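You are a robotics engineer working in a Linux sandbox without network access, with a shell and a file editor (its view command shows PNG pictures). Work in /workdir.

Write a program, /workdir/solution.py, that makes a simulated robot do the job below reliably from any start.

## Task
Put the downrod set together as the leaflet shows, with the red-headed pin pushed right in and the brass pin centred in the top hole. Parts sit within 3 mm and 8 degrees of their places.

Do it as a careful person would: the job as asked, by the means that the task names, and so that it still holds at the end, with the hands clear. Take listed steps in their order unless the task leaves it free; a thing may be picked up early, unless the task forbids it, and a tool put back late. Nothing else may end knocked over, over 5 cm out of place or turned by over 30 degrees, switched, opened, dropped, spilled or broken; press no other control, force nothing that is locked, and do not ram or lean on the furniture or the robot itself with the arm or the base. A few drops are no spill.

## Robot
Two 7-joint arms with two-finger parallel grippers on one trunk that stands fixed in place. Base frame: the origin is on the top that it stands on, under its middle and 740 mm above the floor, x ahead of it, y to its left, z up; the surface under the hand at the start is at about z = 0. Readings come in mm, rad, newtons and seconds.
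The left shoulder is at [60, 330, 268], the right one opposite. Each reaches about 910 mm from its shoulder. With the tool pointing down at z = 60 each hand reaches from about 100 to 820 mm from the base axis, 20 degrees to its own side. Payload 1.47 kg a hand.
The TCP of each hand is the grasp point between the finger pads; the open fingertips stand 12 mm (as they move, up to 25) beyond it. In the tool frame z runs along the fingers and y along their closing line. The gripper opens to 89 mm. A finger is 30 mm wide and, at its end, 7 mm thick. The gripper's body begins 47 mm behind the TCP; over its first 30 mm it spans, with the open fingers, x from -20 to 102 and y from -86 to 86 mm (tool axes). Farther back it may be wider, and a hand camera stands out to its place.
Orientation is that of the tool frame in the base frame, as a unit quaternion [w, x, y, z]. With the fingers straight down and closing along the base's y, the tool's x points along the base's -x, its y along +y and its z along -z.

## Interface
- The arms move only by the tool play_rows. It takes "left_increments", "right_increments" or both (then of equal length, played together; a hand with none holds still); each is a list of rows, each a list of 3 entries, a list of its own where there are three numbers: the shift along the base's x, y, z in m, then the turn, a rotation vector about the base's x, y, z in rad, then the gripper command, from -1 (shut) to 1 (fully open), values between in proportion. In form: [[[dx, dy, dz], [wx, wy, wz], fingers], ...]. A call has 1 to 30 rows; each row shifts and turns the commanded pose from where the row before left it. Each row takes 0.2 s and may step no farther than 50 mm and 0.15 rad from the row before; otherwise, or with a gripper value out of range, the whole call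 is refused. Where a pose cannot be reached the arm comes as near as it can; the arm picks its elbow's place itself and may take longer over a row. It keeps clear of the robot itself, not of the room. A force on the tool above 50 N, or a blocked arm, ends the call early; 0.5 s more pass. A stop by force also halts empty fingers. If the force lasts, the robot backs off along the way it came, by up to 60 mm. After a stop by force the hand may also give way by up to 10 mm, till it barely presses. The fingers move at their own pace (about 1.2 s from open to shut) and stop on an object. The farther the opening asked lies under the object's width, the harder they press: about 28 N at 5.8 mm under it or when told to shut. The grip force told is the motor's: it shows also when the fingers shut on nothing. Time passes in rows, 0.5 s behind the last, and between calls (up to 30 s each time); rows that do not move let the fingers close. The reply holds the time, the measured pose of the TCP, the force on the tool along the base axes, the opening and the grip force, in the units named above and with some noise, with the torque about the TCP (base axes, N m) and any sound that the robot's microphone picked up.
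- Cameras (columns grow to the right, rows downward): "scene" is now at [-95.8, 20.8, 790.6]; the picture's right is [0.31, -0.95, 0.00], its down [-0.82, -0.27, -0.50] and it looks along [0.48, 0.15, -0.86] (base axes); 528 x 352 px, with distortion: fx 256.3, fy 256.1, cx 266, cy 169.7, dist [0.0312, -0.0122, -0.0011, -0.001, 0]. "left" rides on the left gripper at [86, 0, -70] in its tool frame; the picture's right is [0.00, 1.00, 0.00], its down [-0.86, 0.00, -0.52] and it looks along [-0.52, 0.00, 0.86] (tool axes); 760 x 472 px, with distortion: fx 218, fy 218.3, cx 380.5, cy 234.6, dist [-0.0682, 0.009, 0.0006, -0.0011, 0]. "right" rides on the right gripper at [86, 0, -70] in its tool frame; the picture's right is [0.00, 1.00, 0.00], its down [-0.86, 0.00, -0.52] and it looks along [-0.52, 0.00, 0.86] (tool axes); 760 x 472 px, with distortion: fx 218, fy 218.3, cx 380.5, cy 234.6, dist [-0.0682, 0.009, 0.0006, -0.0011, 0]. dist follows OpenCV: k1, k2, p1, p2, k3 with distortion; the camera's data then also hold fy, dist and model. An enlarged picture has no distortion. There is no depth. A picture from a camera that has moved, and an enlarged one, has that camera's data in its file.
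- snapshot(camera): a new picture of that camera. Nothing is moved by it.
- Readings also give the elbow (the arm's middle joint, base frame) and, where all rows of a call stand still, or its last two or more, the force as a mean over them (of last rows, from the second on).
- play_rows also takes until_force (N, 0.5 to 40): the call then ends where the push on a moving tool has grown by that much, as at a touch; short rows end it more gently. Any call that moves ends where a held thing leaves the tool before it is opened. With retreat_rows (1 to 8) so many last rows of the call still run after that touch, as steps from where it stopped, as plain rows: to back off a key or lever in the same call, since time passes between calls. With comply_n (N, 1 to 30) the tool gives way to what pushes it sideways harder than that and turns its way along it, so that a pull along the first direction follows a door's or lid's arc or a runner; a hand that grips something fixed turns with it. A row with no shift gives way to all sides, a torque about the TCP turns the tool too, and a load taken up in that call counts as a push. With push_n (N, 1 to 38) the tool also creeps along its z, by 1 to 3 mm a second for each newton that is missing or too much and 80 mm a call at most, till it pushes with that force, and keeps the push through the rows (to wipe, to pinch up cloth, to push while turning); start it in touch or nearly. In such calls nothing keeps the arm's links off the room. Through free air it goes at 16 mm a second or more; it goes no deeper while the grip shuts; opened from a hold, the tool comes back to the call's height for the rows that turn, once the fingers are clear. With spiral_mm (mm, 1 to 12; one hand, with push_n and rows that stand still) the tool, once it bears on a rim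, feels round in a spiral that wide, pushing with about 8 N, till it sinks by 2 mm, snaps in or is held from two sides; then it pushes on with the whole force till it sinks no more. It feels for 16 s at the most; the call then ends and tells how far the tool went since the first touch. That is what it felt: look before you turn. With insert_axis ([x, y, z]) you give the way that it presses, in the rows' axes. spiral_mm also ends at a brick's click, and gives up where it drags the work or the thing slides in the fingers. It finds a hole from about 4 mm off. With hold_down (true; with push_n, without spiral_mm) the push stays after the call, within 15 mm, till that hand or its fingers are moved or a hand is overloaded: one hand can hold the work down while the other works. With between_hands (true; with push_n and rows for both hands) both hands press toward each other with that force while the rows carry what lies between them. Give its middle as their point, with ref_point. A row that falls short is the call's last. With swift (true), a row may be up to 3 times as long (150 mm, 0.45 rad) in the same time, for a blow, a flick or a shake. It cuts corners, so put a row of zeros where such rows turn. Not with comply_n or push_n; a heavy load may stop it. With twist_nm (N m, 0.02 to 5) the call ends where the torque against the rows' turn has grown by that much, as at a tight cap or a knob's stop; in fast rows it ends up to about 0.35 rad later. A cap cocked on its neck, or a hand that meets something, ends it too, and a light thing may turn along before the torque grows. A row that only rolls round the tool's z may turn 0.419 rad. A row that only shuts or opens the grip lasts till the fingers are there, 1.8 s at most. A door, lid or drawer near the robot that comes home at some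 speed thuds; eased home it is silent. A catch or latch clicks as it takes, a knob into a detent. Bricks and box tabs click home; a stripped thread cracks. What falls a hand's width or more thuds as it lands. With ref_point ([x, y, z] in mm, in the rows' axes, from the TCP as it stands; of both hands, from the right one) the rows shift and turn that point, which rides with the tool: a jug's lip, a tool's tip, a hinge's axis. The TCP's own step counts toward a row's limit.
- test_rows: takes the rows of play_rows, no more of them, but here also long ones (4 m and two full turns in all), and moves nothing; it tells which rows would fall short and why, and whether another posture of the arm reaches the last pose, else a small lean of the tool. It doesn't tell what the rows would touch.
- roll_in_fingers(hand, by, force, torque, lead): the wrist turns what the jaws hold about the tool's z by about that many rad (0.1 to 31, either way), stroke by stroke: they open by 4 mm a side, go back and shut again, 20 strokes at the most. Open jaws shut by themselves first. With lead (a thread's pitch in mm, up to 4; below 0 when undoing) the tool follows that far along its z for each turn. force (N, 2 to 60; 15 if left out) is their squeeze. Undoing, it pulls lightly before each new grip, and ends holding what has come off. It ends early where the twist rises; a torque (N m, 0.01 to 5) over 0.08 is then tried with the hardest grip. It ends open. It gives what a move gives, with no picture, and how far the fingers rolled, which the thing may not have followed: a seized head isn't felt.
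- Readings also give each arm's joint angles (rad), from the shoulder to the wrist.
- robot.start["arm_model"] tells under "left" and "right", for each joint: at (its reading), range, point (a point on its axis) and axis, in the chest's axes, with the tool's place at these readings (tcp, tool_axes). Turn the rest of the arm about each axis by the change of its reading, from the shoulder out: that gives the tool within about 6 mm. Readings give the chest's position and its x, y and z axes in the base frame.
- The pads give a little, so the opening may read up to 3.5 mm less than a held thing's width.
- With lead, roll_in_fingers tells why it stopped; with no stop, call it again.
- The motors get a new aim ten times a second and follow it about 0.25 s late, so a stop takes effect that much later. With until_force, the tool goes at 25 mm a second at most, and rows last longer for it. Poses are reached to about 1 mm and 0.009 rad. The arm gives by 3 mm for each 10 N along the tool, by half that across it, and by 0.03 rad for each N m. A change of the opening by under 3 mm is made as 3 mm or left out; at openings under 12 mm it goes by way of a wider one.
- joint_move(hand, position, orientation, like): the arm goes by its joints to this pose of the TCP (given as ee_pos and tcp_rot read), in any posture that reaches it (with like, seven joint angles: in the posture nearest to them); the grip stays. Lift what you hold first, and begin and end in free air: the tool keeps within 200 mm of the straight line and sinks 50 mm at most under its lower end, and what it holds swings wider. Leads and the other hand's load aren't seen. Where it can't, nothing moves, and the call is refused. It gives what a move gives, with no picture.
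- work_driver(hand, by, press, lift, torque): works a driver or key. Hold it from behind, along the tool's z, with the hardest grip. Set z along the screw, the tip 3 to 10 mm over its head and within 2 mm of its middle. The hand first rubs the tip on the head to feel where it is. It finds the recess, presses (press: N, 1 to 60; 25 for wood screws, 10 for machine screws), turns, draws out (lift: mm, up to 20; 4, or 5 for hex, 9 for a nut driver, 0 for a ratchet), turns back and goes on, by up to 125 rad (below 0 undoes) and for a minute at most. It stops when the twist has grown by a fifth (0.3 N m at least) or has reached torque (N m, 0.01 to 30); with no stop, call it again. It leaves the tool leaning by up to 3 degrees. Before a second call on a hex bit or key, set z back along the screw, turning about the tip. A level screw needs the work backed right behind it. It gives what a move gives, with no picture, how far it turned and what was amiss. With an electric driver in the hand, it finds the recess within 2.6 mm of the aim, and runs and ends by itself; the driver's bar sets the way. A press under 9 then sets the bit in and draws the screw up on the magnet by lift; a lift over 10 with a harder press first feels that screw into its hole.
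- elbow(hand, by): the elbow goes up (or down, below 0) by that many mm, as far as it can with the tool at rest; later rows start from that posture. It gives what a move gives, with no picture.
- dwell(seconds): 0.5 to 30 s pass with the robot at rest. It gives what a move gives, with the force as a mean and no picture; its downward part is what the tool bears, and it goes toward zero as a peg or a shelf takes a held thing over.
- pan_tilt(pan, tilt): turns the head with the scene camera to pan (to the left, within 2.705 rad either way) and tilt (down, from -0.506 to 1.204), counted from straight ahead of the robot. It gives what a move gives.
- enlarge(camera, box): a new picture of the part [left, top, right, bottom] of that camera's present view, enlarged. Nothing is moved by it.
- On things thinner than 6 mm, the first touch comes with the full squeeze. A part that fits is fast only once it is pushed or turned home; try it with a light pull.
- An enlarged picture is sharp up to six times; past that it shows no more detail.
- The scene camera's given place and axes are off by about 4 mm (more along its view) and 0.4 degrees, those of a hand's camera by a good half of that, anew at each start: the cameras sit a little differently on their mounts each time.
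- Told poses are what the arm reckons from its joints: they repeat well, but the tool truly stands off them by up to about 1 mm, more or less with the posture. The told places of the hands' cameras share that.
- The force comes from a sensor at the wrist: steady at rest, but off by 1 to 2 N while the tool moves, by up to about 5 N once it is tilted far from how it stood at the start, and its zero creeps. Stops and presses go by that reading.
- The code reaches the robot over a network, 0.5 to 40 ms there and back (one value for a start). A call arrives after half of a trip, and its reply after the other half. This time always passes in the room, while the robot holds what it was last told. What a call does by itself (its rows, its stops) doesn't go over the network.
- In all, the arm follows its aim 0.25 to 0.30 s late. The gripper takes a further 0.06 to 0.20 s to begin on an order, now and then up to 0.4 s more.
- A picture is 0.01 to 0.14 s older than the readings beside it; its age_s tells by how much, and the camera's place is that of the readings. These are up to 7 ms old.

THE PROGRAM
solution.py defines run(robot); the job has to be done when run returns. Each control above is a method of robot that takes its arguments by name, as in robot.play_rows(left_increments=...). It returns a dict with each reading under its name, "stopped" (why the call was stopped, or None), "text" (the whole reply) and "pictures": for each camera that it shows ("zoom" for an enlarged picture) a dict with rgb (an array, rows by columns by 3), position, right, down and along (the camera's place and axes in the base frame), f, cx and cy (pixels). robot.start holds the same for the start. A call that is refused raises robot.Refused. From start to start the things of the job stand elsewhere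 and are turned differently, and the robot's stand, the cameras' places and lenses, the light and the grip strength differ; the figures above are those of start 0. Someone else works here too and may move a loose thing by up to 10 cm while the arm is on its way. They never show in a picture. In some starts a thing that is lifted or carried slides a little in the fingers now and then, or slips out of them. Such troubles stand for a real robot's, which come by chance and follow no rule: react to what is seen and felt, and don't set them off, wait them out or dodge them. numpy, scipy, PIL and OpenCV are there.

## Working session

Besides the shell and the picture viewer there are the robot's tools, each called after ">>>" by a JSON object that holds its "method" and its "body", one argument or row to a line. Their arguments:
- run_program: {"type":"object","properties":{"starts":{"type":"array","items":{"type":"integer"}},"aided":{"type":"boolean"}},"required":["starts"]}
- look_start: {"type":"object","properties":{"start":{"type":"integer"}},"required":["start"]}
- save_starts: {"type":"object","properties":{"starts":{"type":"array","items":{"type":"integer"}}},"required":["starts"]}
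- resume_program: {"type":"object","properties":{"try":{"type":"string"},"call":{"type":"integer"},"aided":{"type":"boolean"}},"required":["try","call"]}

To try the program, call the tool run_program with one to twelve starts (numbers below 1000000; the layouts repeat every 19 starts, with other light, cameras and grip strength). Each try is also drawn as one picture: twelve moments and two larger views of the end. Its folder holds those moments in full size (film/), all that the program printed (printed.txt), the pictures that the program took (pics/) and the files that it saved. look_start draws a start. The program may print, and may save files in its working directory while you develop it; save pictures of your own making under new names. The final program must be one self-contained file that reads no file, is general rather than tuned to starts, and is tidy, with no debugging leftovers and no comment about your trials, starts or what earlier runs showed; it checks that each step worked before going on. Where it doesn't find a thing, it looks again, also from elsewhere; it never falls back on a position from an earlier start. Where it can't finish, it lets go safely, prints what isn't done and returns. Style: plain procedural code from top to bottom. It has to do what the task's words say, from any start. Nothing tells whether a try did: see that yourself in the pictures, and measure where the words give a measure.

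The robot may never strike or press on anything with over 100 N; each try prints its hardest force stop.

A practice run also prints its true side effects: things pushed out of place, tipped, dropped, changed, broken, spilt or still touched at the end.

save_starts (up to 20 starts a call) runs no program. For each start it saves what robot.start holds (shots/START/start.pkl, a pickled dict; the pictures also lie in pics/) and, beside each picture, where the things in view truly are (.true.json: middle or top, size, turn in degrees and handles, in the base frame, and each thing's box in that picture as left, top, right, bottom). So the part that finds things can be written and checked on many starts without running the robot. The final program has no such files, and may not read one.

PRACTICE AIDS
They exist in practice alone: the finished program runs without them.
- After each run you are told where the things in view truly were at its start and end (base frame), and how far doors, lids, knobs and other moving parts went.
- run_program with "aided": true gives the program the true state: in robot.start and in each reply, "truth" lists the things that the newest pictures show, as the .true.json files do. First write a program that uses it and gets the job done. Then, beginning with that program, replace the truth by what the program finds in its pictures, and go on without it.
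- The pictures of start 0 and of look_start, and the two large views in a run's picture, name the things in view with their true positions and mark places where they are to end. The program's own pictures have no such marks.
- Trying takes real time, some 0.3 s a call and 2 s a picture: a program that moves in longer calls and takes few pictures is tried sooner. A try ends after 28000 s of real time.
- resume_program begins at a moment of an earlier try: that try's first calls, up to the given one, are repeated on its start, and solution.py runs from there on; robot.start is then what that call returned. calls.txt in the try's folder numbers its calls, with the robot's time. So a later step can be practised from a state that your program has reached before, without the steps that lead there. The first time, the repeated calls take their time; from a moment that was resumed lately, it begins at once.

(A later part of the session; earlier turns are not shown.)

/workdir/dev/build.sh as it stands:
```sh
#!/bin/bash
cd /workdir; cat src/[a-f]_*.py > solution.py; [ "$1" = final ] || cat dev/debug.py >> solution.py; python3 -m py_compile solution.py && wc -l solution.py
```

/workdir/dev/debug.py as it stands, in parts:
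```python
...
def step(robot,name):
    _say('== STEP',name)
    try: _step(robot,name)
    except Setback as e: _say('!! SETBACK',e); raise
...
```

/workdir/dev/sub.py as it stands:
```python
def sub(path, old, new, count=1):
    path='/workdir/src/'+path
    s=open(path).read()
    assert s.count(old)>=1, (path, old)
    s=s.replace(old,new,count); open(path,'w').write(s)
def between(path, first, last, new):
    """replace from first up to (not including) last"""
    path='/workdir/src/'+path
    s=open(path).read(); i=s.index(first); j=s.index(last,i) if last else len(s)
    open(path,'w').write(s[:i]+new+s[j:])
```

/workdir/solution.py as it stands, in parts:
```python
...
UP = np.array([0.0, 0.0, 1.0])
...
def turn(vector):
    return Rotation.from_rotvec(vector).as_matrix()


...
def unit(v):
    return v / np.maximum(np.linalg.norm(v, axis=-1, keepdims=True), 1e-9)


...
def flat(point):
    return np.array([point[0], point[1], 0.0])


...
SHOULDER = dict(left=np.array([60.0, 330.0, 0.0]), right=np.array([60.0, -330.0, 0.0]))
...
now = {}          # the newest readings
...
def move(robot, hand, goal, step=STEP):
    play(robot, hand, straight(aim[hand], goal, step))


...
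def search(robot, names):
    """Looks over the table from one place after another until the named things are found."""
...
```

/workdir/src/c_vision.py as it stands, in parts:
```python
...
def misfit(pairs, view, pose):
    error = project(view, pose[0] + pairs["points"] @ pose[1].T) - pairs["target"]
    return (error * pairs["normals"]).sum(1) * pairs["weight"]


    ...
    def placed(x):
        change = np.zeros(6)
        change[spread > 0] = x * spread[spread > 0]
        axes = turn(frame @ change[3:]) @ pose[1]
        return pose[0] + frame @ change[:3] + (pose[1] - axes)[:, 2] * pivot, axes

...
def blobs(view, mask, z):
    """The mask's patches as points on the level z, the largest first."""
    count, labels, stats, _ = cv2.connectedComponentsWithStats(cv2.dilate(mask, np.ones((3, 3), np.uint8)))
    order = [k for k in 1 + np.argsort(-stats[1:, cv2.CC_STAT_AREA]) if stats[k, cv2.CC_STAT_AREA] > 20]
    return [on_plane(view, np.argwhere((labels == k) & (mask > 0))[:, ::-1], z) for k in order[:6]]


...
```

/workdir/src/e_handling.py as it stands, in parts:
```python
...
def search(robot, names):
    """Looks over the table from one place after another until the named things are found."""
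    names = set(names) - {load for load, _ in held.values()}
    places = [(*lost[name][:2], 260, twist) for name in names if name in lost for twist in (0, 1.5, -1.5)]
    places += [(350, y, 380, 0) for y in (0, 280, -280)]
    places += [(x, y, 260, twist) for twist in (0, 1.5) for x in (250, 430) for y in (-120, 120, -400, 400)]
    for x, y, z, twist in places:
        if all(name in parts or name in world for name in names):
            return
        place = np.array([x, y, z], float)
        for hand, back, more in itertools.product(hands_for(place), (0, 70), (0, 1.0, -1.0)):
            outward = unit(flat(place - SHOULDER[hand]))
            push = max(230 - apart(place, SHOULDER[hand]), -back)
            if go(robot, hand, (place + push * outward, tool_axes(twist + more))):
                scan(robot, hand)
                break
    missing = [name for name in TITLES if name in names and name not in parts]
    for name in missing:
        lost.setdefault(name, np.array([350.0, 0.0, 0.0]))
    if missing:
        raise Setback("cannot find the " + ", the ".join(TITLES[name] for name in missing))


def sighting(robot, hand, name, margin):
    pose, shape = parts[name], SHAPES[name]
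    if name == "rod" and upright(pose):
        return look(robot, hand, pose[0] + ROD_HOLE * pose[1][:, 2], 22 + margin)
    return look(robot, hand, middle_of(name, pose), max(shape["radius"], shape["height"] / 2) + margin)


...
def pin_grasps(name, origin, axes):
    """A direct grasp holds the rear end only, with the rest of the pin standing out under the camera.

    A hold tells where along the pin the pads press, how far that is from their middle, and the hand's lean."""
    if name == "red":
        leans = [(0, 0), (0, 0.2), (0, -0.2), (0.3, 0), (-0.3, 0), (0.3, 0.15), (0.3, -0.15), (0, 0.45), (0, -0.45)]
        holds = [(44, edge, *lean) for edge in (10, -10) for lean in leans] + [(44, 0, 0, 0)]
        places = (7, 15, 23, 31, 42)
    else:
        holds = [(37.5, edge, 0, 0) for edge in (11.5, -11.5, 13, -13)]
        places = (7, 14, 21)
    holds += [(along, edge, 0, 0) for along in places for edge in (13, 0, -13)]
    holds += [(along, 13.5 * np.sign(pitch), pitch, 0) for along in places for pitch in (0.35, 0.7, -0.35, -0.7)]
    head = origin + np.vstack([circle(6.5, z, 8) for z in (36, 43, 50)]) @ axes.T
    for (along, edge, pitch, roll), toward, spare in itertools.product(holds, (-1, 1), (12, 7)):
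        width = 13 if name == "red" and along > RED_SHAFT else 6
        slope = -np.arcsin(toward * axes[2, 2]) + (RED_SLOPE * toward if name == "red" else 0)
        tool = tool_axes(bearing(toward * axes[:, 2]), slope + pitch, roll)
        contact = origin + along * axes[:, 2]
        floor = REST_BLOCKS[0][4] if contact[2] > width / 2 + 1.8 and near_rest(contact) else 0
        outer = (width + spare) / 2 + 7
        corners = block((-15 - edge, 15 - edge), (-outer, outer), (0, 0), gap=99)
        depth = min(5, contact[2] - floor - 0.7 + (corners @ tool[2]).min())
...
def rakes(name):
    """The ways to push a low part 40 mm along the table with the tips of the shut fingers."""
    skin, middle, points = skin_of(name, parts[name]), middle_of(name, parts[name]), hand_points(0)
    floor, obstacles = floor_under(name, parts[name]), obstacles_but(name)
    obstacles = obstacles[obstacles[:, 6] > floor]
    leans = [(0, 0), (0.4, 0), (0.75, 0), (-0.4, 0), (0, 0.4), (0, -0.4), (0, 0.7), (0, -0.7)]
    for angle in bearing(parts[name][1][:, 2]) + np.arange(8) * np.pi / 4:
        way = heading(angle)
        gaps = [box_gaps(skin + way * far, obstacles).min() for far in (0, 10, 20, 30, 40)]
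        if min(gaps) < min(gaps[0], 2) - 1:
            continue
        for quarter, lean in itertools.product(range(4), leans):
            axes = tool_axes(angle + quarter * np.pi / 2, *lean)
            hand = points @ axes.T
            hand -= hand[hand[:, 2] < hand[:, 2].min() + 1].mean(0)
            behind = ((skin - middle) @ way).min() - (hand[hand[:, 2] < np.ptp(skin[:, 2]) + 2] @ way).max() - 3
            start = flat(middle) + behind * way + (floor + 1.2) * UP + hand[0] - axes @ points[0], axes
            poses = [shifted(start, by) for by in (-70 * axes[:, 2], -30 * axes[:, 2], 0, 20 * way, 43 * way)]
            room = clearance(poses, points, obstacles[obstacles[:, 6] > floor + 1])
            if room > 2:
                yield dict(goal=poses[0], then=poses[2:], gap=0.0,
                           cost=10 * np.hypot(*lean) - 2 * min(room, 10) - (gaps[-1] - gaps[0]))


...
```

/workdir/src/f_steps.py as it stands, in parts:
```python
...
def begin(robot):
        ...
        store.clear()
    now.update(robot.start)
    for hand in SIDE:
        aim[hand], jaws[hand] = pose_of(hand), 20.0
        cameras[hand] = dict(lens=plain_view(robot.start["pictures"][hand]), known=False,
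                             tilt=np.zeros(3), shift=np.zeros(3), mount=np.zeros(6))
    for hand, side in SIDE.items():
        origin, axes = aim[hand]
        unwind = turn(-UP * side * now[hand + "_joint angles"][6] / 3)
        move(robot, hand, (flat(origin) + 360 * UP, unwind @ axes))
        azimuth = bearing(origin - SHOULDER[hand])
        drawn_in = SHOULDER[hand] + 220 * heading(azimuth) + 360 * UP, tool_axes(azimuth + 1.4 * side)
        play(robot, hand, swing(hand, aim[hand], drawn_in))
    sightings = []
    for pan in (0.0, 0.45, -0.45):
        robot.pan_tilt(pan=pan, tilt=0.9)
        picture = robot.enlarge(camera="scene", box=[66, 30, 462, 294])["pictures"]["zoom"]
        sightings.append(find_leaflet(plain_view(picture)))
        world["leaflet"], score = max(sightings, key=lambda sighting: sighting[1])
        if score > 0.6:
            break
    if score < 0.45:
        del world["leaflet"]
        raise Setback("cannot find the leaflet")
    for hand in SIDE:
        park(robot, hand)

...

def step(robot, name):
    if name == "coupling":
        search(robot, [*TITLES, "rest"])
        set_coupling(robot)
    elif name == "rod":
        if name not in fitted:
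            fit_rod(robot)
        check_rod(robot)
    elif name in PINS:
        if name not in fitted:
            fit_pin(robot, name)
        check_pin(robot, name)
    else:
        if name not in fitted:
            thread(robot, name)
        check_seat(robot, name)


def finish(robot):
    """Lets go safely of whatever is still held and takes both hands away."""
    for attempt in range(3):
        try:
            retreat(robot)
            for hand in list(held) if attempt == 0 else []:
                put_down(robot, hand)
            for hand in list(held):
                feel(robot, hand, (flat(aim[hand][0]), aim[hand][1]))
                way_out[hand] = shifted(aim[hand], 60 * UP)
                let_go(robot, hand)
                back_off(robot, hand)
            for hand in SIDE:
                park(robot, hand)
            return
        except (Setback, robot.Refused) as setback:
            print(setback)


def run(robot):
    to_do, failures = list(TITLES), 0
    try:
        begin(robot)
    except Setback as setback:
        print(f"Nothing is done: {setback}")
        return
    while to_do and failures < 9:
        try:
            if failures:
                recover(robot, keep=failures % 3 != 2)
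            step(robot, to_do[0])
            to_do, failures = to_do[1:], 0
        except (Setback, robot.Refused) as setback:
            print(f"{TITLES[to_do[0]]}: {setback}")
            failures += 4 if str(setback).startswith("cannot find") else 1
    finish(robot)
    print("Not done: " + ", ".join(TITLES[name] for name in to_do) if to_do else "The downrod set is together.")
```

>>> {"method": "run_program", "body": {
  "starts": [75,81,76,83,85,71,82,87,69,70,72,73]
}}

```text
start 75: the program ran to its end; ended at 513 s after 338 calls; force stops 0; side effects: none; picture: runs/032_start75/film.png
truly, at the start (base frame, mm): motor coupling middle [323.0, -20.0, 18.0], turned 124.0 degrees; short downrod middle [370.0, 255.0, 73.0], turned -60.0 degrees; red-headed pin middle [158.0, -212.0, 5.0], turned 130.0 degrees; coupling cover middle [145.0, 72.0, 23.0], turned 5.0 degrees; trim ring middle [416.0, 322.0, 6.0], turned -20.0 degrees; ceiling cup middle [370.0, -281.0, 23.0], turned 81.0 degrees; hanger ball middle [252.0, 73.0, 15.0], turned 74.0 degrees; brass pin middle [332.0, -117.0, 6.0], turned -94.0 degrees; downrod leaflet middle [608.0, 120.0, 133.0], turned -98.0 degrees
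truly, at the end (base frame, mm): motor coupling middle [370.0, 119.0, 18.0], turned -119.0 degrees; short downrod middle [370.0, 119.0, 78.0], turned -121.0 degrees; red-headed pin middle [366.0, 114.0, 22.0], turned -120.0 degrees; coupling cover middle [370.0, 119.0, 29.0], turned 46.0 degrees; trim ring middle [370.0, 119.0, 58.0], turned -76.0 degrees; ceiling cup middle [370.0, 119.0, 86.0], turned -159.0 degrees; hanger ball middle [370.0, 119.0, 81.0], turned -165.0 degrees; brass pin middle [369.0, 119.0, 133.0], turned -122.0 degrees
hanger ball: the hanger ball slipped out of the fingers
The downrod set is together.

start 81: the program ran to its end; ended at 502 s after 343 calls; force stops 0; side effects: none; picture: runs/032_start81/film.png
truly, at the start (base frame, mm): motor coupling middle [230.0, 341.0, 18.0], turned 80.0 degrees; short downrod middle [370.0, 355.0, 73.0], turned -60.0 degrees; red-headed pin middle [233.0, -134.0, 5.0], turned -26.0 degrees; coupling cover middle [136.0, 130.0, 23.0], turned 108.0 degrees; trim ring middle [173.0, 16.0, 6.0], turned 174.0 degrees; ceiling cup middle [343.0, -154.0, 23.0], turned -1.0 degrees; hanger ball middle [351.0, 176.0, 15.0], turned 52.0 degrees; brass pin middle [271.0, -46.0, 6.0], turned -100.0 degrees; downrod leaflet middle [597.0, 38.0, 133.0], turned -84.0 degrees
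truly, at the end (base frame, mm): motor coupling middle [376.0, 66.0, 18.0], turned -48.0 degrees; short downrod middle [376.0, 66.0, 78.0], turned -48.0 degrees; coupling cover middle [376.0, 65.0, 29.0], turned 89.0 degrees; trim ring middle [376.0, 65.0, 58.0], turned 162.0 degrees; ceiling cup middle [376.0, 66.0, 86.0], turned 12.0 degrees; hanger ball middle [376.0, 65.0, 81.0], turned 38.0 degrees; brass pin middle [376.0, 65.0, 133.0], turned -48.0 degrees
The downrod set is together.

start 76: the program ran to its end; ended at 522 s after 356 calls; force stops 0; side effects: none; picture: runs/032_start76/film.png
truly, at the start (base frame, mm): motor coupling middle [408.0, 221.0, 18.0], turned -171.0 degrees; short downrod middle [370.0, 405.0, 73.0], turned -60.0 degrees; red-headed pin middle [428.0, 70.0, 5.0], turned -121.0 degrees; coupling cover middle [204.0, 430.0, 23.0], turned 135.0 degrees; trim ring middle [300.0, 315.0, 6.0], turned 62.0 degrees; ceiling cup middle [410.0, -83.0, 23.0], turned -43.0 degrees; hanger ball middle [190.0, 142.0, 15.0], turned -90.0 degrees; brass pin middle [302.0, 54.0, 6.0], turned -131.0 degrees; downrod leaflet middle [613.0, 196.0, 133.0], turned -93.0 degrees
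truly, at the end (base frame, mm): motor coupling middle [240.0, -163.0, 18.0], turned 120.0 degrees; short downrod middle [240.0, -163.0, 78.0], turned -60.0 degrees; red-headed pin middle [237.0, -158.0, 22.0], turned 119.0 degrees; coupling cover middle [240.0, -163.0, 29.0], turned 15.0 degrees; trim ring middle [240.0, -163.0, 58.0], turned 1.0 degrees; ceiling cup middle [240.0, -163.0, 86.0], turned -88.0 degrees; hanger ball middle [240.0, -163.0, 81.0], turned -89.0 degrees; brass pin middle [241.0, -164.0, 133.0], turned -60.0 degrees
The downrod set is together.

start 83: the program ran to its end; ended at 500 s after 354 calls; force stops 0; side effects: none; picture: runs/032_start83/film.png
truly, at the start (base frame, mm): motor coupling middle [212.0, 96.0, 18.0], turned -106.0 degrees; short downrod middle [370.0, 255.0, 73.0], turned -60.0 degrees; red-headed pin middle [260.0, -115.0, 8.0], turned 177.0 degrees; coupling cover middle [351.0, 104.0, 23.0], turned -83.0 degrees; trim ring middle [161.0, 262.0, 6.0], turned 128.0 degrees; ceiling cup middle [377.0, -161.0, 23.0], turned -60.0 degrees; hanger ball middle [174.0, -109.0, 15.0], turned 143.0 degrees; brass pin middle [389.0, 13.0, 3.0], turned -37.0 degrees; downrod leaflet middle [596.0, -3.0, 133.0], turned -94.0 degrees
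truly, at the end (base frame, mm): motor coupling middle [201.0, 48.0, 18.0], turned -90.0 degrees; short downrod middle [201.0, 48.0, 78.0], turned -92.0 degrees; red-headed pin middle [201.0, 53.0, 22.0], turned 89.0 degrees; coupling cover middle [201.0, 48.0, 29.0], turned -130.0 degrees; trim ring middle [201.0, 48.0, 58.0], turned 110.0 degrees; ceiling cup middle [202.0, 49.0, 86.0], turned -148.0 degrees; hanger ball middle [201.0, 48.0, 81.0], turned 159.0 degrees; brass pin middle [201.0, 48.0, 133.0], turned -92.0 degrees
The downrod set is together.

start 85: the program ran to its end; ended at 602 s after 407 calls; force stops 0; side effects: none; picture: runs/032_start85/film.png
truly, at the start (base frame, mm): motor coupling middle [112.0, -138.0, 18.0], turned 145.0 degrees; short downrod middle [370.0, 255.0, 73.0], turned -60.0 degrees; red-headed pin middle [262.0, -124.0, 16.0], turned -90.0 degrees; coupling cover middle [494.0, 356.0, 23.0], turned 30.0 degrees; trim ring middle [218.0, 241.0, 6.0], turned 129.0 degrees; ceiling cup middle [184.0, 63.0, 23.0], turned 36.0 degrees; hanger ball middle [447.0, 3.0, 15.0], turned -70.0 degrees; brass pin middle [305.0, 57.0, 3.0], turned -42.0 degrees; downrod leaflet middle [617.0, 3.0, 133.0], turned -90.0 degrees
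truly, at the end (base frame, mm): short downrod middle [352.0, -41.0, 78.0], turned -46.0 degrees; red-headed pin middle [349.0, -38.0, 22.0], turned 135.0 degrees; coupling cover middle [352.0, -42.0, 29.0], turned -30.0 degrees; trim ring middle [352.0, -41.0, 58.0], turned 104.0 degrees; ceiling cup middle [353.0, -41.0, 86.0], turned 66.0 degrees; hanger ball middle [352.0, -41.0, 81.0], turned -132.0 degrees; brass pin middle [352.0, -41.0, 133.0], turned -47.0 degrees
The downrod set is together.

start 71: the program ran to its end; ended at 511 s after 351 calls; force stops 0; side effects: none; picture: runs/032_start71/film.png
truly, at the start (base frame, mm): motor coupling middle [362.0, 53.0, 18.0], turned -4.0 degrees; short downrod middle [320.0, 455.0, 73.0], turned -60.0 degrees; red-headed pin middle [212.0, 76.0, 16.0], turned -90.0 degrees; coupling cover middle [207.0, 336.0, 23.0], turned -14.0 degrees; trim ring middle [250.0, 203.0, 6.0], turned -165.0 degrees; ceiling cup middle [118.0, 205.0, 23.0], turned -2.0 degrees; hanger ball middle [105.0, 61.0, 15.0], turned -130.0 degrees; brass pin middle [356.0, 189.0, 3.0], turned 53.0 degrees; downrod leaflet middle [554.0, 242.0, 133.0], turned -82.0 degrees
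truly, at the end (base frame, mm): motor coupling middle [298.0, -69.0, 18.0], turned -61.0 degrees; short downrod middle [299.0, -69.0, 78.0], turned -60.0 degrees; red-headed pin middle [301.0, -74.0, 22.0], turned -61.0 degrees; coupling cover middle [298.0, -69.0, 29.0], turned -76.0 degrees; trim ring middle [298.0, -69.0, 58.0], turned 163.0 degrees; ceiling cup middle [298.0, -69.0, 86.0], turned 88.0 degrees; hanger ball middle [298.0, -69.0, 81.0], turned -85.0 degrees; brass pin middle [298.0, -69.0, 133.0], turned -60.0 degrees; downrod leaflet middle [554.0, 242.0, 133.0], turned -82.0 degrees
The downrod set is together.

start 82: the program ran to its end; ended at 525 s after 368 calls; force stops 0; side effects: none; picture: runs/032_start82/film.png
truly, at the start (base frame, mm): motor coupling middle [439.0, -144.0, 18.0], turned 145.0 degrees; short downrod middle [223.0, 18.0, 73.0], turned -15.0 degrees; red-headed pin middle [322.0, -409.0, 5.0], turned 17.0 degrees; coupling cover middle [184.0, -273.0, 23.0], turned -128.0 degrees; trim ring middle [320.0, -35.0, 6.0], turned -58.0 degrees; ceiling cup middle [525.0, -385.0, 23.0], turned 124.0 degrees; hanger ball middle [557.0, -522.0, 15.0], turned 147.0 degrees; brass pin middle [310.0, -245.0, 3.0], turned 155.0 degrees; downrod leaflet middle [491.0, 63.0, 133.0], turned -46.0 degrees
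truly, at the end (base frame, mm): motor coupling middle [230.0, -118.0, 18.0], turned 135.0 degrees; short downrod middle [230.0, -118.0, 78.0], turned -46.0 degrees; red-headed pin middle [234.0, -122.0, 22.0], turned -45.0 degrees; coupling cover middle [230.0, -118.0, 29.0], turned -50.0 degrees; trim ring middle [230.0, -118.0, 58.0], turned 12.0 degrees; ceiling cup middle [230.0, -118.0, 86.0], turned -117.0 degrees; hanger ball middle [230.0, -118.0, 81.0], turned -77.0 degrees; brass pin middle [230.0, -118.0, 133.0], turned -45.0 degrees; downrod leaflet middle [491.0, 63.0, 133.0], turned -46.0 degrees
The downrod set is together.

start 87: the program ran to its end; ended at 506 s after 369 calls; force stops 0; side effects: none; picture: runs/032_start87/film.png
truly, at the start (base frame, mm): motor coupling middle [137.0, -241.0, 18.0], turned 30.0 degrees; short downrod middle [152.0, 88.0, 73.0], turned -15.0 degrees; red-headed pin middle [211.0, -294.0, 5.0], turned -128.0 degrees; coupling cover middle [195.0, -91.0, 23.0], turned -93.0 degrees; trim ring middle [288.0, 4.0, 6.0], turned -46.0 degrees; ceiling cup middle [517.0, -367.0, 23.0], turned 84.0 degrees; hanger ball middle [466.0, -169.0, 15.0], turned -73.0 degrees; brass pin middle [395.0, -121.0, 3.0], turned 17.0 degrees; downrod leaflet middle [526.0, 68.0, 133.0], turned -44.0 degrees
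truly, at the end (base frame, mm): short downrod middle [292.0, -120.0, 78.0], turned -134.0 degrees; coupling cover middle [292.0, -120.0, 29.0], turned -94.0 degrees; trim ring middle [292.0, -120.0, 58.0], turned -73.0 degrees; ceiling cup middle [293.0, -120.0, 86.0], turned 159.0 degrees; hanger ball middle [292.0, -120.0, 81.0], turned -28.0 degrees; brass pin middle [293.0, -120.0, 133.0], turned 45.0 degrees; downrod leaflet middle [526.0, 68.0, 133.0], turned -44.0 degrees
The downrod set is together.

start 69: the program ran to its end; ended at 546 s after 373 calls; force stops 0; side effects: none; picture: runs/032_start69/film.png
truly, at the start (base frame, mm): motor coupling middle [412.0, 195.0, 18.0], turned -180.0 degrees; short downrod middle [370.0, 455.0, 73.0], turned -60.0 degrees; red-headed pin middle [80.0, 72.0, 5.0], turned 62.0 degrees; coupling cover middle [169.0, 128.0, 23.0], turned 176.0 degrees; trim ring middle [247.0, 285.0, 6.0], turned 112.0 degrees; ceiling cup middle [288.0, -125.0, 23.0], turned -161.0 degrees; hanger ball middle [347.0, 285.0, 15.0], turned -172.0 degrees; brass pin middle [367.0, 124.0, 3.0], turned -122.0 degrees; downrod leaflet middle [602.0, 229.0, 133.0], turned -94.0 degrees
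truly, at the end (base frame, mm): motor coupling middle [381.0, -6.0, 18.0], turned 90.0 degrees; short downrod middle [381.0, -6.0, 78.0], turned -91.0 degrees; coupling cover middle [381.0, -6.0, 29.0], turned 166.0 degrees; trim ring middle [381.0, -6.0, 58.0], turned 79.0 degrees; ceiling cup middle [381.0, -5.0, 86.0], turned -176.0 degrees; hanger ball middle [381.0, -6.0, 81.0], turned 143.0 degrees; brass pin middle [380.0, -6.0, 133.0], turned -91.0 degrees
The downrod set is together.

start 70: the program ran to its end; ended at 476 s after 340 calls; force stops 0; side effects: none; picture: runs/032_start70/film.png
truly, at the start (base frame, mm): motor coupling middle [353.0, -120.0, 18.0], turned -72.0 degrees; short downrod middle [370.0, 155.0, 73.0], turned -60.0 degrees; red-headed pin middle [188.0, -163.0, 5.0], turned 27.0 degrees; coupling cover middle [283.0, 61.0, 23.0], turned -179.0 degrees; trim ring middle [138.0, 82.0, 6.0], turned 71.0 degrees; ceiling cup middle [222.0, -397.0, 23.0], turned -82.0 degrees; hanger ball middle [233.0, -89.0, 15.0], turned 157.0 degrees; brass pin middle [429.0, -201.0, 3.0], turned 5.0 degrees; downrod leaflet middle [598.0, -75.0, 133.0], turned -84.0 degrees
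truly, at the end (base frame, mm): motor coupling middle [362.0, -55.0, 18.0], turned -91.0 degrees; short downrod middle [362.0, -55.0, 78.0], turned -91.0 degrees; red-headed pin middle [362.0, -50.0, 22.0], turned 90.0 degrees; coupling cover middle [362.0, -55.0, 29.0], turned 163.0 degrees; trim ring middle [362.0, -55.0, 58.0], turned 84.0 degrees; ceiling cup middle [362.0, -56.0, 86.0], turned -112.0 degrees; hanger ball middle [361.0, -55.0, 81.0], turned 128.0 degrees; brass pin middle [362.0, -54.0, 133.0], turned 88.0 degrees
The downrod set is together.

start 72: the program ran to its end; ended at 593 s after 393 calls; force stops 0; side effects: none; picture: runs/032_start72/film.png
truly, at the start (base frame, mm): motor coupling middle [367.0, 138.0, 18.0], turned -14.0 degrees; short downrod middle [320.0, 405.0, 73.0], turned -60.0 degrees; red-headed pin middle [203.0, -74.0, 5.0], turned -59.0 degrees; coupling cover middle [190.0, 186.0, 23.0], turned -55.0 degrees; trim ring middle [86.0, 153.0, 6.0], turned -11.0 degrees; ceiling cup middle [93.0, -118.0, 23.0], turned 94.0 degrees; hanger ball middle [383.0, -8.0, 15.0], turned 18.0 degrees; brass pin middle [274.0, 128.0, 3.0], turned -62.0 degrees; downrod leaflet middle [579.0, 168.0, 133.0], turned -92.0 degrees
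truly, at the end (base frame, mm): motor coupling middle [308.0, -139.0, 18.0], turned -59.0 degrees; short downrod middle [308.0, -139.0, 78.0], turned -61.0 degrees; red-headed pin middle [311.0, -143.0, 22.0], turned -60.0 degrees; coupling cover middle [308.0, -139.0, 29.0], turned -75.0 degrees; trim ring middle [308.0, -139.0, 58.0], turned 14.0 degrees; ceiling cup middle [309.0, -138.0, 86.0], turned 110.0 degrees; hanger ball middle [308.0, -139.0, 81.0], turned 3.0 degrees; brass pin middle [308.0, -140.0, 133.0], turned -61.0 degrees
The downrod set is together.

start 73: the program ran to its end; ended at 533 s after 357 calls; force stops 0; side effects: none; picture: runs/032_start73/film.png
truly, at the start (base frame, mm): motor coupling middle [382.0, 180.0, 18.0], turned 32.0 degrees; short downrod middle [320.0, 405.0, 73.0], turned -60.0 degrees; red-headed pin middle [208.0, 95.0, 5.0], turned 8.0 degrees; coupling cover middle [170.0, 389.0, 23.0], turned 109.0 degrees; trim ring middle [76.0, 192.0, 6.0], turned 88.0 degrees; ceiling cup middle [332.0, -98.0, 23.0], turned -153.0 degrees; hanger ball middle [142.0, -26.0, 15.0], turned -99.0 degrees; downrod leaflet middle [585.0, 65.0, 133.0], turned -94.0 degrees
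truly, at the end (base frame, mm): motor coupling middle [351.0, 128.0, 18.0], turned 75.0 degrees; short downrod middle [351.0, 128.0, 78.0], turned -105.0 degrees; coupling cover middle [351.0, 127.0, 29.0], turned 41.0 degrees; trim ring middle [351.0, 127.0, 58.0], turned 135.0 degrees; ceiling cup middle [351.0, 127.0, 86.0], turned -79.0 degrees; hanger ball middle [351.0, 128.0, 81.0], turned -54.0 degrees; brass pin middle [351.0, 128.0, 133.0], turned -105.0 degrees
cover: the cover slipped out of the fingers
trim ring: the trim ring slipped out of the fingers
The downrod set is together.
```

View /workdir/runs/032_start73/film.png

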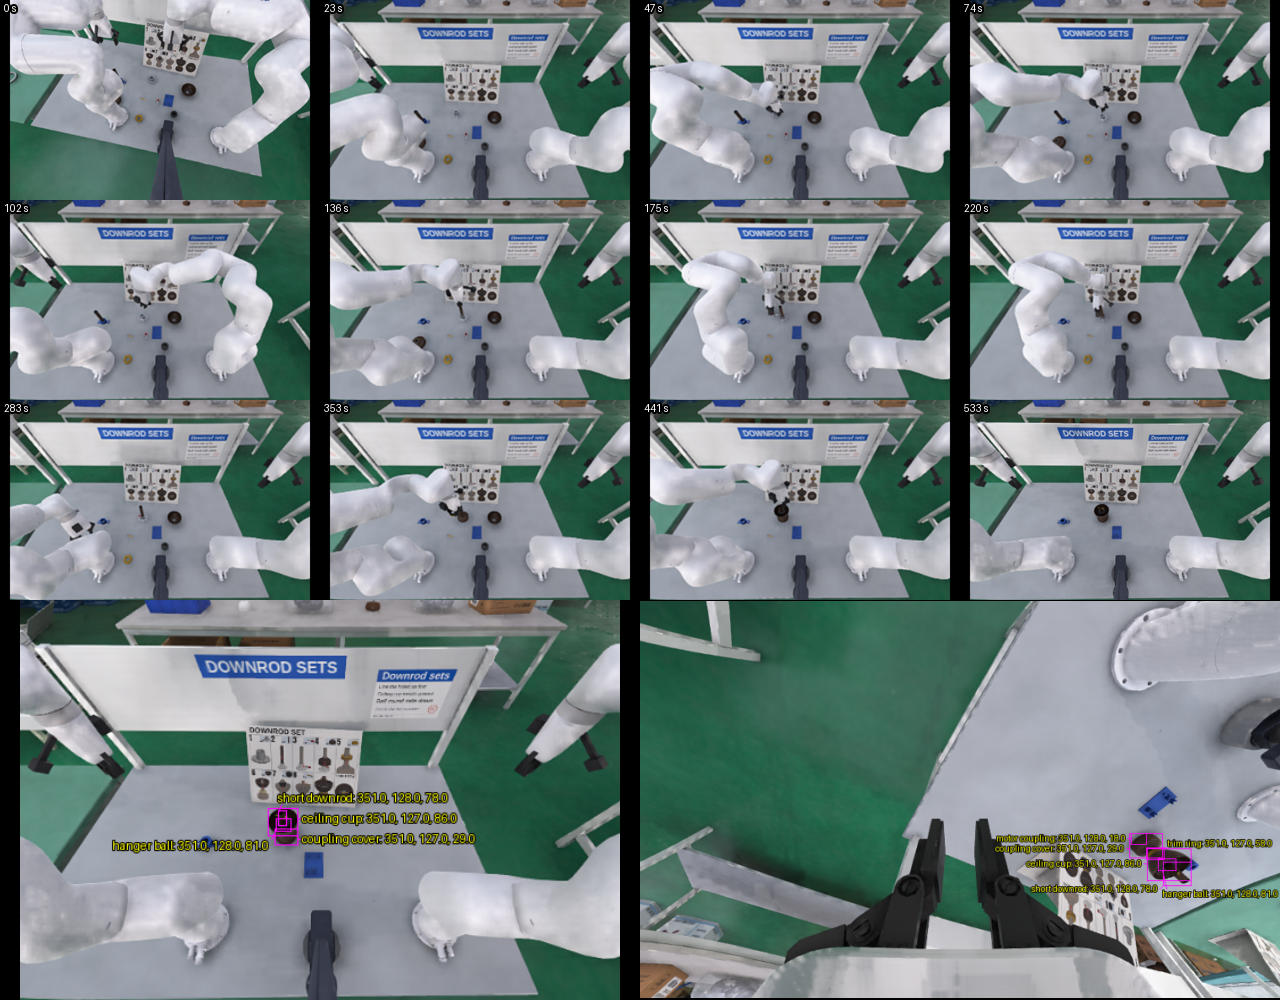

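```bash
cd /workdir && cat dev/debug.py | head -100; ls runs/032_start73 | head -20; grep -n -i "red\b.*offset\|pin_offset" runs/032_start{81,87,69,73}/log.txt | head -20
```

```text
# ---- development hooks
import pickle as _pk, sys as _sys, traceback as _tb, time as _time
_LOG=[]; _TXT=[]
np.set_printoptions(precision=2,suppress=True,linewidth=200)
def _say(*a): _TXT.append(f"{now.get('time_s',0):6.1f} "+' '.join(str(x) for x in a))
def _caller(k=2):
    f=_sys._getframe(k); n=[]
    while f and len(n)<2:
        if not f.f_code.co_name.startswith(('<','_')): n.append(f.f_code.co_name) if f.f_code.co_name not in ('travel','go','first_reached','fit_load','play') else 0
        f=f.f_back
    return '<'.join(n)
_hv=hand_view
def hand_view(hand,picture):
    v=_hv(hand,picture)
    if '_log' not in picture:
        picture['_log']=dict(tag=_caller(3),h=hand,jpg=cv2.imencode('.jpg',picture['rgb'],[1,96])[1],draw={},i=len(_LOG)); _LOG.append(picture['_log'])
    picture['_log']['view']={k:x for k,x in v.items() if k!='rgb'}; v['log']=picture['_log']; return v
_fit=fit
def fit(name,views,pose,spread,reach,frame=LEVEL,pivot=0.0):
    p,s=_fit(name,views,pose,spread,reach,frame,pivot); c=_caller()
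    if not c.startswith(("find_","any_att","quartered")):
        _say('  fit',name,c,'#',[v['log']['i'] for v in views],f'{s:.2f}','at',p[0],'d',frame.T@(p[0]-pose[0]),'rot',np.degrees(frame.T@turn_between(pose[1],p[1])),f'yaw {np.degrees(bearing(p[1][:,0])):.1f}')
        for v in views:
            v['log'].setdefault('fits',[]).append((name,pose,p,s))
            old=v['log']['draw'].get(name)
            if old is None or not c.startswith('pin_offset') or s>old[1]:
                v['log']['draw'][name]=(traced(name,v,p,*outline(SHAPES[name],(v['eye']-p[0])@p[1]))[1],s)
    return p,s
_play=play
def play(robot,hand,path,**o):
    try: return _play(robot,hand,path,**o)
    finally: _say(hand[0],_caller(),len(path),pose_of(hand)[0],f'yaw {np.degrees(yaw_of(pose_of(hand)[1])):.0f} lean {np.degrees(np.arccos(min(1,-pose_of(hand)[1][2,2]))):.0f}','F',now[hand+'_force'],'w',now[hand+'_grip_width'],'q',np.round(now[hand+'_joint angles'],1),(now['stopped'] or '')[:90],now['text'][now['text'].find('sound'):][:60] if 'sound' in now['text'] else '')
_reach=reachable
def reachable(robot,hand,path):
    class R:
        Refused=robot.Refused
        def test_rows(self,**k):
            r=robot.test_rows(**k); t=r['text']; _WHY[0]=t[t.find('('):].split(';')[0][:60]+f'/{len(list(k.values())[0])})'; return r
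    _WHY=['refused']; ok=_reach(R(),hand,path)
    if not ok: _say('  unreachable',_WHY[0],hand,path[-1][0],f'yaw {np.degrees(yaw_of(path[-1][1])):.0f} lean {np.degrees(np.arccos(min(1,-path[-1][1][2,2]))):.0f}')
    return ok
_scan=scan
def scan(robot,hand):
    old=dict(parts); _scan(robot,hand); _say('  scan #',len(_LOG)-1,{n:middle_of(n,p)[:2].round().tolist() for n,p in parts.items() if old.get(n) is not p},'rest' in world and (world['rest'][0][:2],round(np.degrees(bearing(world['rest'][1][:,0])))))
_cal=calibrate
def calibrate(robot,hand):
    r=_cal(robot,hand); _say('  cal',hand,cameras[hand]['mount']*[1,1,1,1e3,1e3,1e3],parts['coupling'][0],np.degrees(bearing(parts['coupling'][1][:,0]))); return r
_any=any_attitude
def any_attitude(name,views,point,yaw,reach,hints=()):
    p,s=_any(name,views,point,yaw,reach,hints); c=_caller()
    if s>0.45 or c.startswith('measure'): _say('  attitude',name,c,'#',[v['log']['i'] for v in views],f'{s:.2f}','mid',middle_of(name,p),'axis',p[1][:,2])
    if not c.startswith('find_') or s>0.45:
        for v in views: v['log']['draw'][name+str(round(s,2))]=(traced(name,v,p,*outline(SHAPES[name],(v['eye']-p[0])@p[1]))[1],s)
    return p,s
_steady=steady_force
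def steady_force(robot,hand,goal):
    d=goal[0]-aim[hand][0]; f=_steady(robot,hand,goal); _TXT.pop(); _say('    step',d,'at',pose_of(hand)[0],'F',f); return f
_travel=travel
def travel(robot,hand,goal,then=()):
    ok=_travel(robot,hand,goal,then); q=np.round(now[hand+'_joint angles'],1)
    if ok and str(q) not in _TXT[-1]: _say('  elbow',q,pose_of(hand)[0]-aim[hand][0])
    return ok
_take=take
def take(robot,hand,name,grasp):
    _say('  take',name,{k:round(float(grasp[k]),1) for k in('cost','room','direct')}); _take(robot,hand,name,grasp)
_step=step
def step(robot,name):
    _say('== STEP',name)
    try: _step(robot,name)
    except Setback as e: _say('!! SETBACK',e); raise
_run=run
def run(robot):
    try: _run(robot)
    finally:
        _pk.dump(_LOG,open('log.pkl','wb')); open('log.txt','w').write('\n'.join(_TXT)+'\n')
_go=go
def go(robot,hand,goal,then=()):
    n=len(_TXT); ok=_go(robot,hand,goal,then)
    if not ok and not (len(_TXT)>n and 'unreachable' in _TXT[-1]): _say('  no way',hand,goal[0],f'yaw {np.degrees(yaw_of(goal[1])):.0f} strain {strain(hand,goal):.0f} room {room_for(hand,[goal]):.1f} from room {room_for(hand,[aim[hand]]):.1f}')
    return ok
_mr=make_room
def make_room(robot,name,poses,points):
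    placed=poses[0][0]+points@poses[0][1].T
    _say('  make_room',name,poses[0][0],'leaflet',leaflet_gap(placed).min(),'boxes',box_gaps(placed,obstacles_but(name)).min(0),'low',placed[:,2].min(),{n:middle_of(n,p).round().tolist() for n,p in parts.items()})
    return _mr(robot,name,poses,points)
calls.txt
film
film.png
log.pkl
log.txt
pics
printed.txt
solution.py
runs/032_start81/log.txt:135: 268.1 r measure_set<pin_offset 21 [376.7  65.8 198.2] yaw 41 lean 0 F [0.3, 0.4, 0.6] w 49.7 q [ 2.1  1.1 -1.7  1.9  1.   1.5 -0.5]  
runs/032_start81/log.txt:138: 269.7   fit coupling refit_coupling<pin_offset # [38] 0.73 at [376.64  65.63   0.29] d [ 0.23  0.14 -0.09] rot [0.   0.   0.07] yaw -47.4
runs/032_start81/log.txt:139: 269.7   fit red pin_offset<check_pin # [38] 0.27 at [359.91  83.54  22.39] d [-0.39 -0.22  1.49] rot [-0.71  1.16 -0.  ] yaw 132.9
runs/032_start81/log.txt:140: 269.7   fit red pin_offset<check_pin # [38] 0.77 at [363.01  80.1   22.03] d [-0.03 -0.25  3.12] rot [-0.99  0.3  -0.  ] yaw 133.0
runs/032_start81/log.txt:141: 269.7   fit red pin_offset<check_pin # [38] 0.77 at [363.15  80.08  22.3 ] d [-0.3  -0.17  0.23] rot [-0.81  0.94 -0.  ] yaw 133.0
runs/032_start81/log.txt:142: 269.7   fit red pin_offset<check_pin # [38] 0.54 at [363.62  79.97  22.18] d [-0.18  0.11 -2.37] rot [-0.53  0.56  0.  ] yaw 132.8
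runs/032_start81/log.txt:143: 269.7   fit red pin_offset<check_pin # [38] 0.31 at [365.29  77.52  22.47] d [-0.47 -0.33 -2.44] rot [-1.01  1.42 -0.  ] yaw 133.1
runs/032_start81/log.txt:144: 269.7   fit red pin_offset<check_pin # [38] 0.16 at [368.17  74.79  22.34] d [-0.34 -0.05 -1.48] rot [-0.78  1.14  0.  ] yaw 132.9
runs/032_start81/log.txt:145: 269.7   fit red pin_offset<check_pin # [38] 0.31 at [372.66  69.54  20.42] d [ 1.58 -0.29  2.43] rot [-1.53 -4.42  0.  ] yaw -46.7
runs/032_start81/log.txt:146: 269.7   fit red pin_offset<check_pin # [38] 0.31 at [372.69  69.55  20.35] d [ 1.65 -0.25 -0.56] rot [-1.44 -4.59 -0.  ] yaw -46.7
runs/032_start81/log.txt:147: 269.7   fit red pin_offset<check_pin # [38] 0.21 at [375.03  68.05  21.92] d [ 0.08  0.45 -0.87] rot [ 0.06 -0.07  0.  ] yaw -47.5
runs/032_start81/log.txt:148: 269.7   fit red pin_offset<check_pin # [38] 0.10 at [377.17  65.56  21.93] d [ 0.07  0.34 -0.6 ] rot [ 0.04 -0.05 -0.  ] yaw -47.5
runs/032_start81/log.txt:149: 269.7   fit red pin_offset<check_pin # [38] 0.09 at [379.13  63.46  21.91] d [ 0.09  0.36 -0.73] rot [ 0.06 -0.1  -0.  ] yaw -47.5
runs/032_start81/log.txt:150: 269.7   fit red pin_offset<check_pin # [38] 0.07 at [381.23  61.2   21.88] d [ 0.12  0.39 -0.64] rot [ 0.13 -0.2  -0.  ] yaw -47.5
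runs/032_start81/log.txt:151: 269.7   fit red pin_offset<check_pin # [38] 0.06 at [383.16  59.14  21.81] d [ 0.19  0.42 -0.81] rot [ 0.29 -0.4   0.  ] yaw -47.6
runs/032_start81/log.txt:152: 269.7   fit red pin_offset<check_pin # [38] 0.06 at [386.11  55.83  21.83] d [0.17 0.35 0.62] rot [ 0.27 -0.35 -0.  ] yaw -47.6
runs/032_start81/log.txt:314: 493.4 r measure_set<pin_offset 14 [376.2  65.5 198.1] yaw 42 lean 0 F [0.3, 0.1, 0.0] w 49.9 q [ 1.1  0.2 -0.2  1.9  0.   1.   0.1]  
runs/032_start81/log.txt:316: 493.4   fit brass pin_offset<check_pin # [80] 0.33 at [359.65  83.87 133.06] d [-0.06 -0.29  2.02] rot [-0.04 -0.04  0.  ] yaw -48.0
runs/032_start81/log.txt:317: 493.4   fit brass pin_offset<check_pin # [80] 0.39 at [361.    82.61 133.03] d [-0.03 -0.13  0.86] rot [ 0.1  -0.13  0.  ] yaw -48.1
runs/032_start81/log.txt:318: 493.4   fit brass pin_offset<check_pin # [80] 0.80 at [362.87  80.68 133.4 ] d [-0.4  -0.03  0.54] rot [-0.03 -0.13 -0.  ] yaw -48.0
```

```bash
cd /workdir && dev/build.sh final && cat > dev/unused.py <<'EOF'
import ast, collections, re
src = open('solution.py').read(); tree = ast.parse(src)
loads = collections.Counter(n.id for n in ast.walk(tree) if isinstance(n, ast.Name) and isinstance(n.ctx, ast.Load))
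top = []
for n in tree.body:
    if isinstance(n, (ast.FunctionDef, ast.ClassDef)): top.append(n.name)
    elif isinstance(n, ast.Assign):
        top += [x.id for t in n.targets for x in ast.walk(t) if isinstance(x, ast.Name) and isinstance(x.ctx, ast.Store)]
print('unused top:', [t for t in top if not loads[t] and t != 'run'])
print('dups:', [t for t, c in collections.Counter(top).items() if c > 1])
for f in [n for n in tree.body if isinstance(n, ast.FunctionDef)]:
    st = {x.id for x in ast.walk(f) if isinstance(x, ast.Name) and isinstance(x.ctx, ast.Store)} | {a.arg for a in ast.walk(f) if isinstance(a, ast.arg)}
    ld = {x.id for x in ast.walk(f) if isinstance(x, ast.Name) and isinstance(x.ctx, ast.Load)}
    if st - ld - {'_'}: print('unused local', f.name, st - ld - {'_'})
    if st & set(top): print('shadow', f.name, st & set(top))
print([l for l in src.splitlines() if re.search(r'open\(|pickle|truth|imwrite|print\(|trial|earlier|start \d', l)])
EOF
python3 dev/unused.py
```

```text
2086 solution.py
unused top: []
dups: []
shadow find_leaflet {'step'}
unused local blobs {'count'}
shadow straight {'step'}
shadow move {'step'}
shadow feel {'step'}
shadow search {'outward'}
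shadow pin_grasps {'holds'}
shadow rakes {'behind'}
shadow begin {'sighting', 'unwind'}
['        trial = placed(x)', '        return np.hstack([0.5 * misfit(pairs, view, trial) for pairs, view in zip(found, views)] + [x])', '            print(setback)', '        print(f"Nothing is done: {setback}")', '            print(f"{TITLES[to_do[0]]}: {setback}")', '    print("Not done: " + ", ".join(TITLES[name] for name in to_do) if to_do else "The downrod set is together.")']
```

```bash
cd /workdir && PYTHONPATH=dev python3 - <<'EOF'
from sub import *
sub('f_steps.py', 'def step(robot, name):', 'def do_step(robot, name):', 1)
sub('f_steps.py', '            step(robot, to_do[0])', '            do_step(robot, to_do[0])', 1)
sub('e_handling.py', '''            outward = unit(flat(place - SHOULDER[hand]))
''', '''            away = unit(flat(place - SHOULDER[hand]))
''', 1)
sub('e_handling.py', 'place + push * outward', 'place + push * away', 1)
sub('e_handling.py', 'A hold tells where along', 'A pinch tells where along', 1)
sub('e_handling.py', 'holds = [(44, edge, *lean)', 'pinches = [(44, edge, *lean)', 1)
sub('e_handling.py', 'holds = [(37.5, edge', 'pinches = [(37.5, edge', 1)
sub('e_handling.py', 'holds += [(along, edge, 0, 0)', 'pinches += [(along, edge, 0, 0)', 1)
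sub('e_handling.py', 'holds += [(along, 13.5', 'pinches += [(along, 13.5', 1)
sub('e_handling.py', 'itertools.product(holds, (-1, 1)', 'itertools.product(pinches, (-1, 1)', 1)
sub('e_handling.py', 'behind = ((skin - middle)', 'rear = ((skin - middle)', 1)
sub('e_handling.py', 'flat(middle) + behind * way', 'flat(middle) + rear * way', 1)
sub('f_steps.py', '''        unwind = turn(-UP * side * now[hand + "_joint angles"][6] / 3)
        move(robot, hand, (flat(origin) + 360 * UP, unwind @ axes))''', '''        untwist = turn(-UP * side * now[hand + "_joint angles"][6] / 3)
        move(robot, hand, (flat(origin) + 360 * UP, untwist @ axes))''', 1)
sub('f_steps.py', 'key=lambda sighting: sighting[1]', 'key=lambda found: found[1]', 1)
sub('c_vision.py', 'count, labels, stats, _ = cv2', '_, labels, stats, _ = cv2', 1)
sub('c_vision.py', '''        trial = placed(x)
        return np.hstack([0.5 * misfit(pairs, view, trial)''', '''        guess = placed(x)
        return np.hstack([0.5 * misfit(pairs, view, guess)''', 1)
sub('f_steps.py', '''    except Setback as setback:
        print(f"Nothing is done''', '''    except (Setback, robot.Refused) as setback:
        print(f"Nothing is done''', 1)
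EOF
sed -i 's/^_step=step$/_step=do_step/; s/^def step(robot,name):/def do_step(robot,name):/' dev/debug.py
dev/build.sh final && python3 dev/unused.py && awk 'length > 120 {print FILENAME": "FNR}' solution.py; grep -n "do_step" dev/debug.py; md5sum solution.py
```

```text
2086 solution.py
unused top: []
dups: []
['            print(setback)', '        print(f"Nothing is done: {setback}")', '            print(f"{TITLES[to_do[0]]}: {setback}")', '    print("Not done: " + ", ".join(TITLES[name] for name in to_do) if to_do else "The downrod set is together.")']
67:_step=do_step
68:def do_step(robot,name):
e32adfab8caef654442194d98a68030f  solution.py
```

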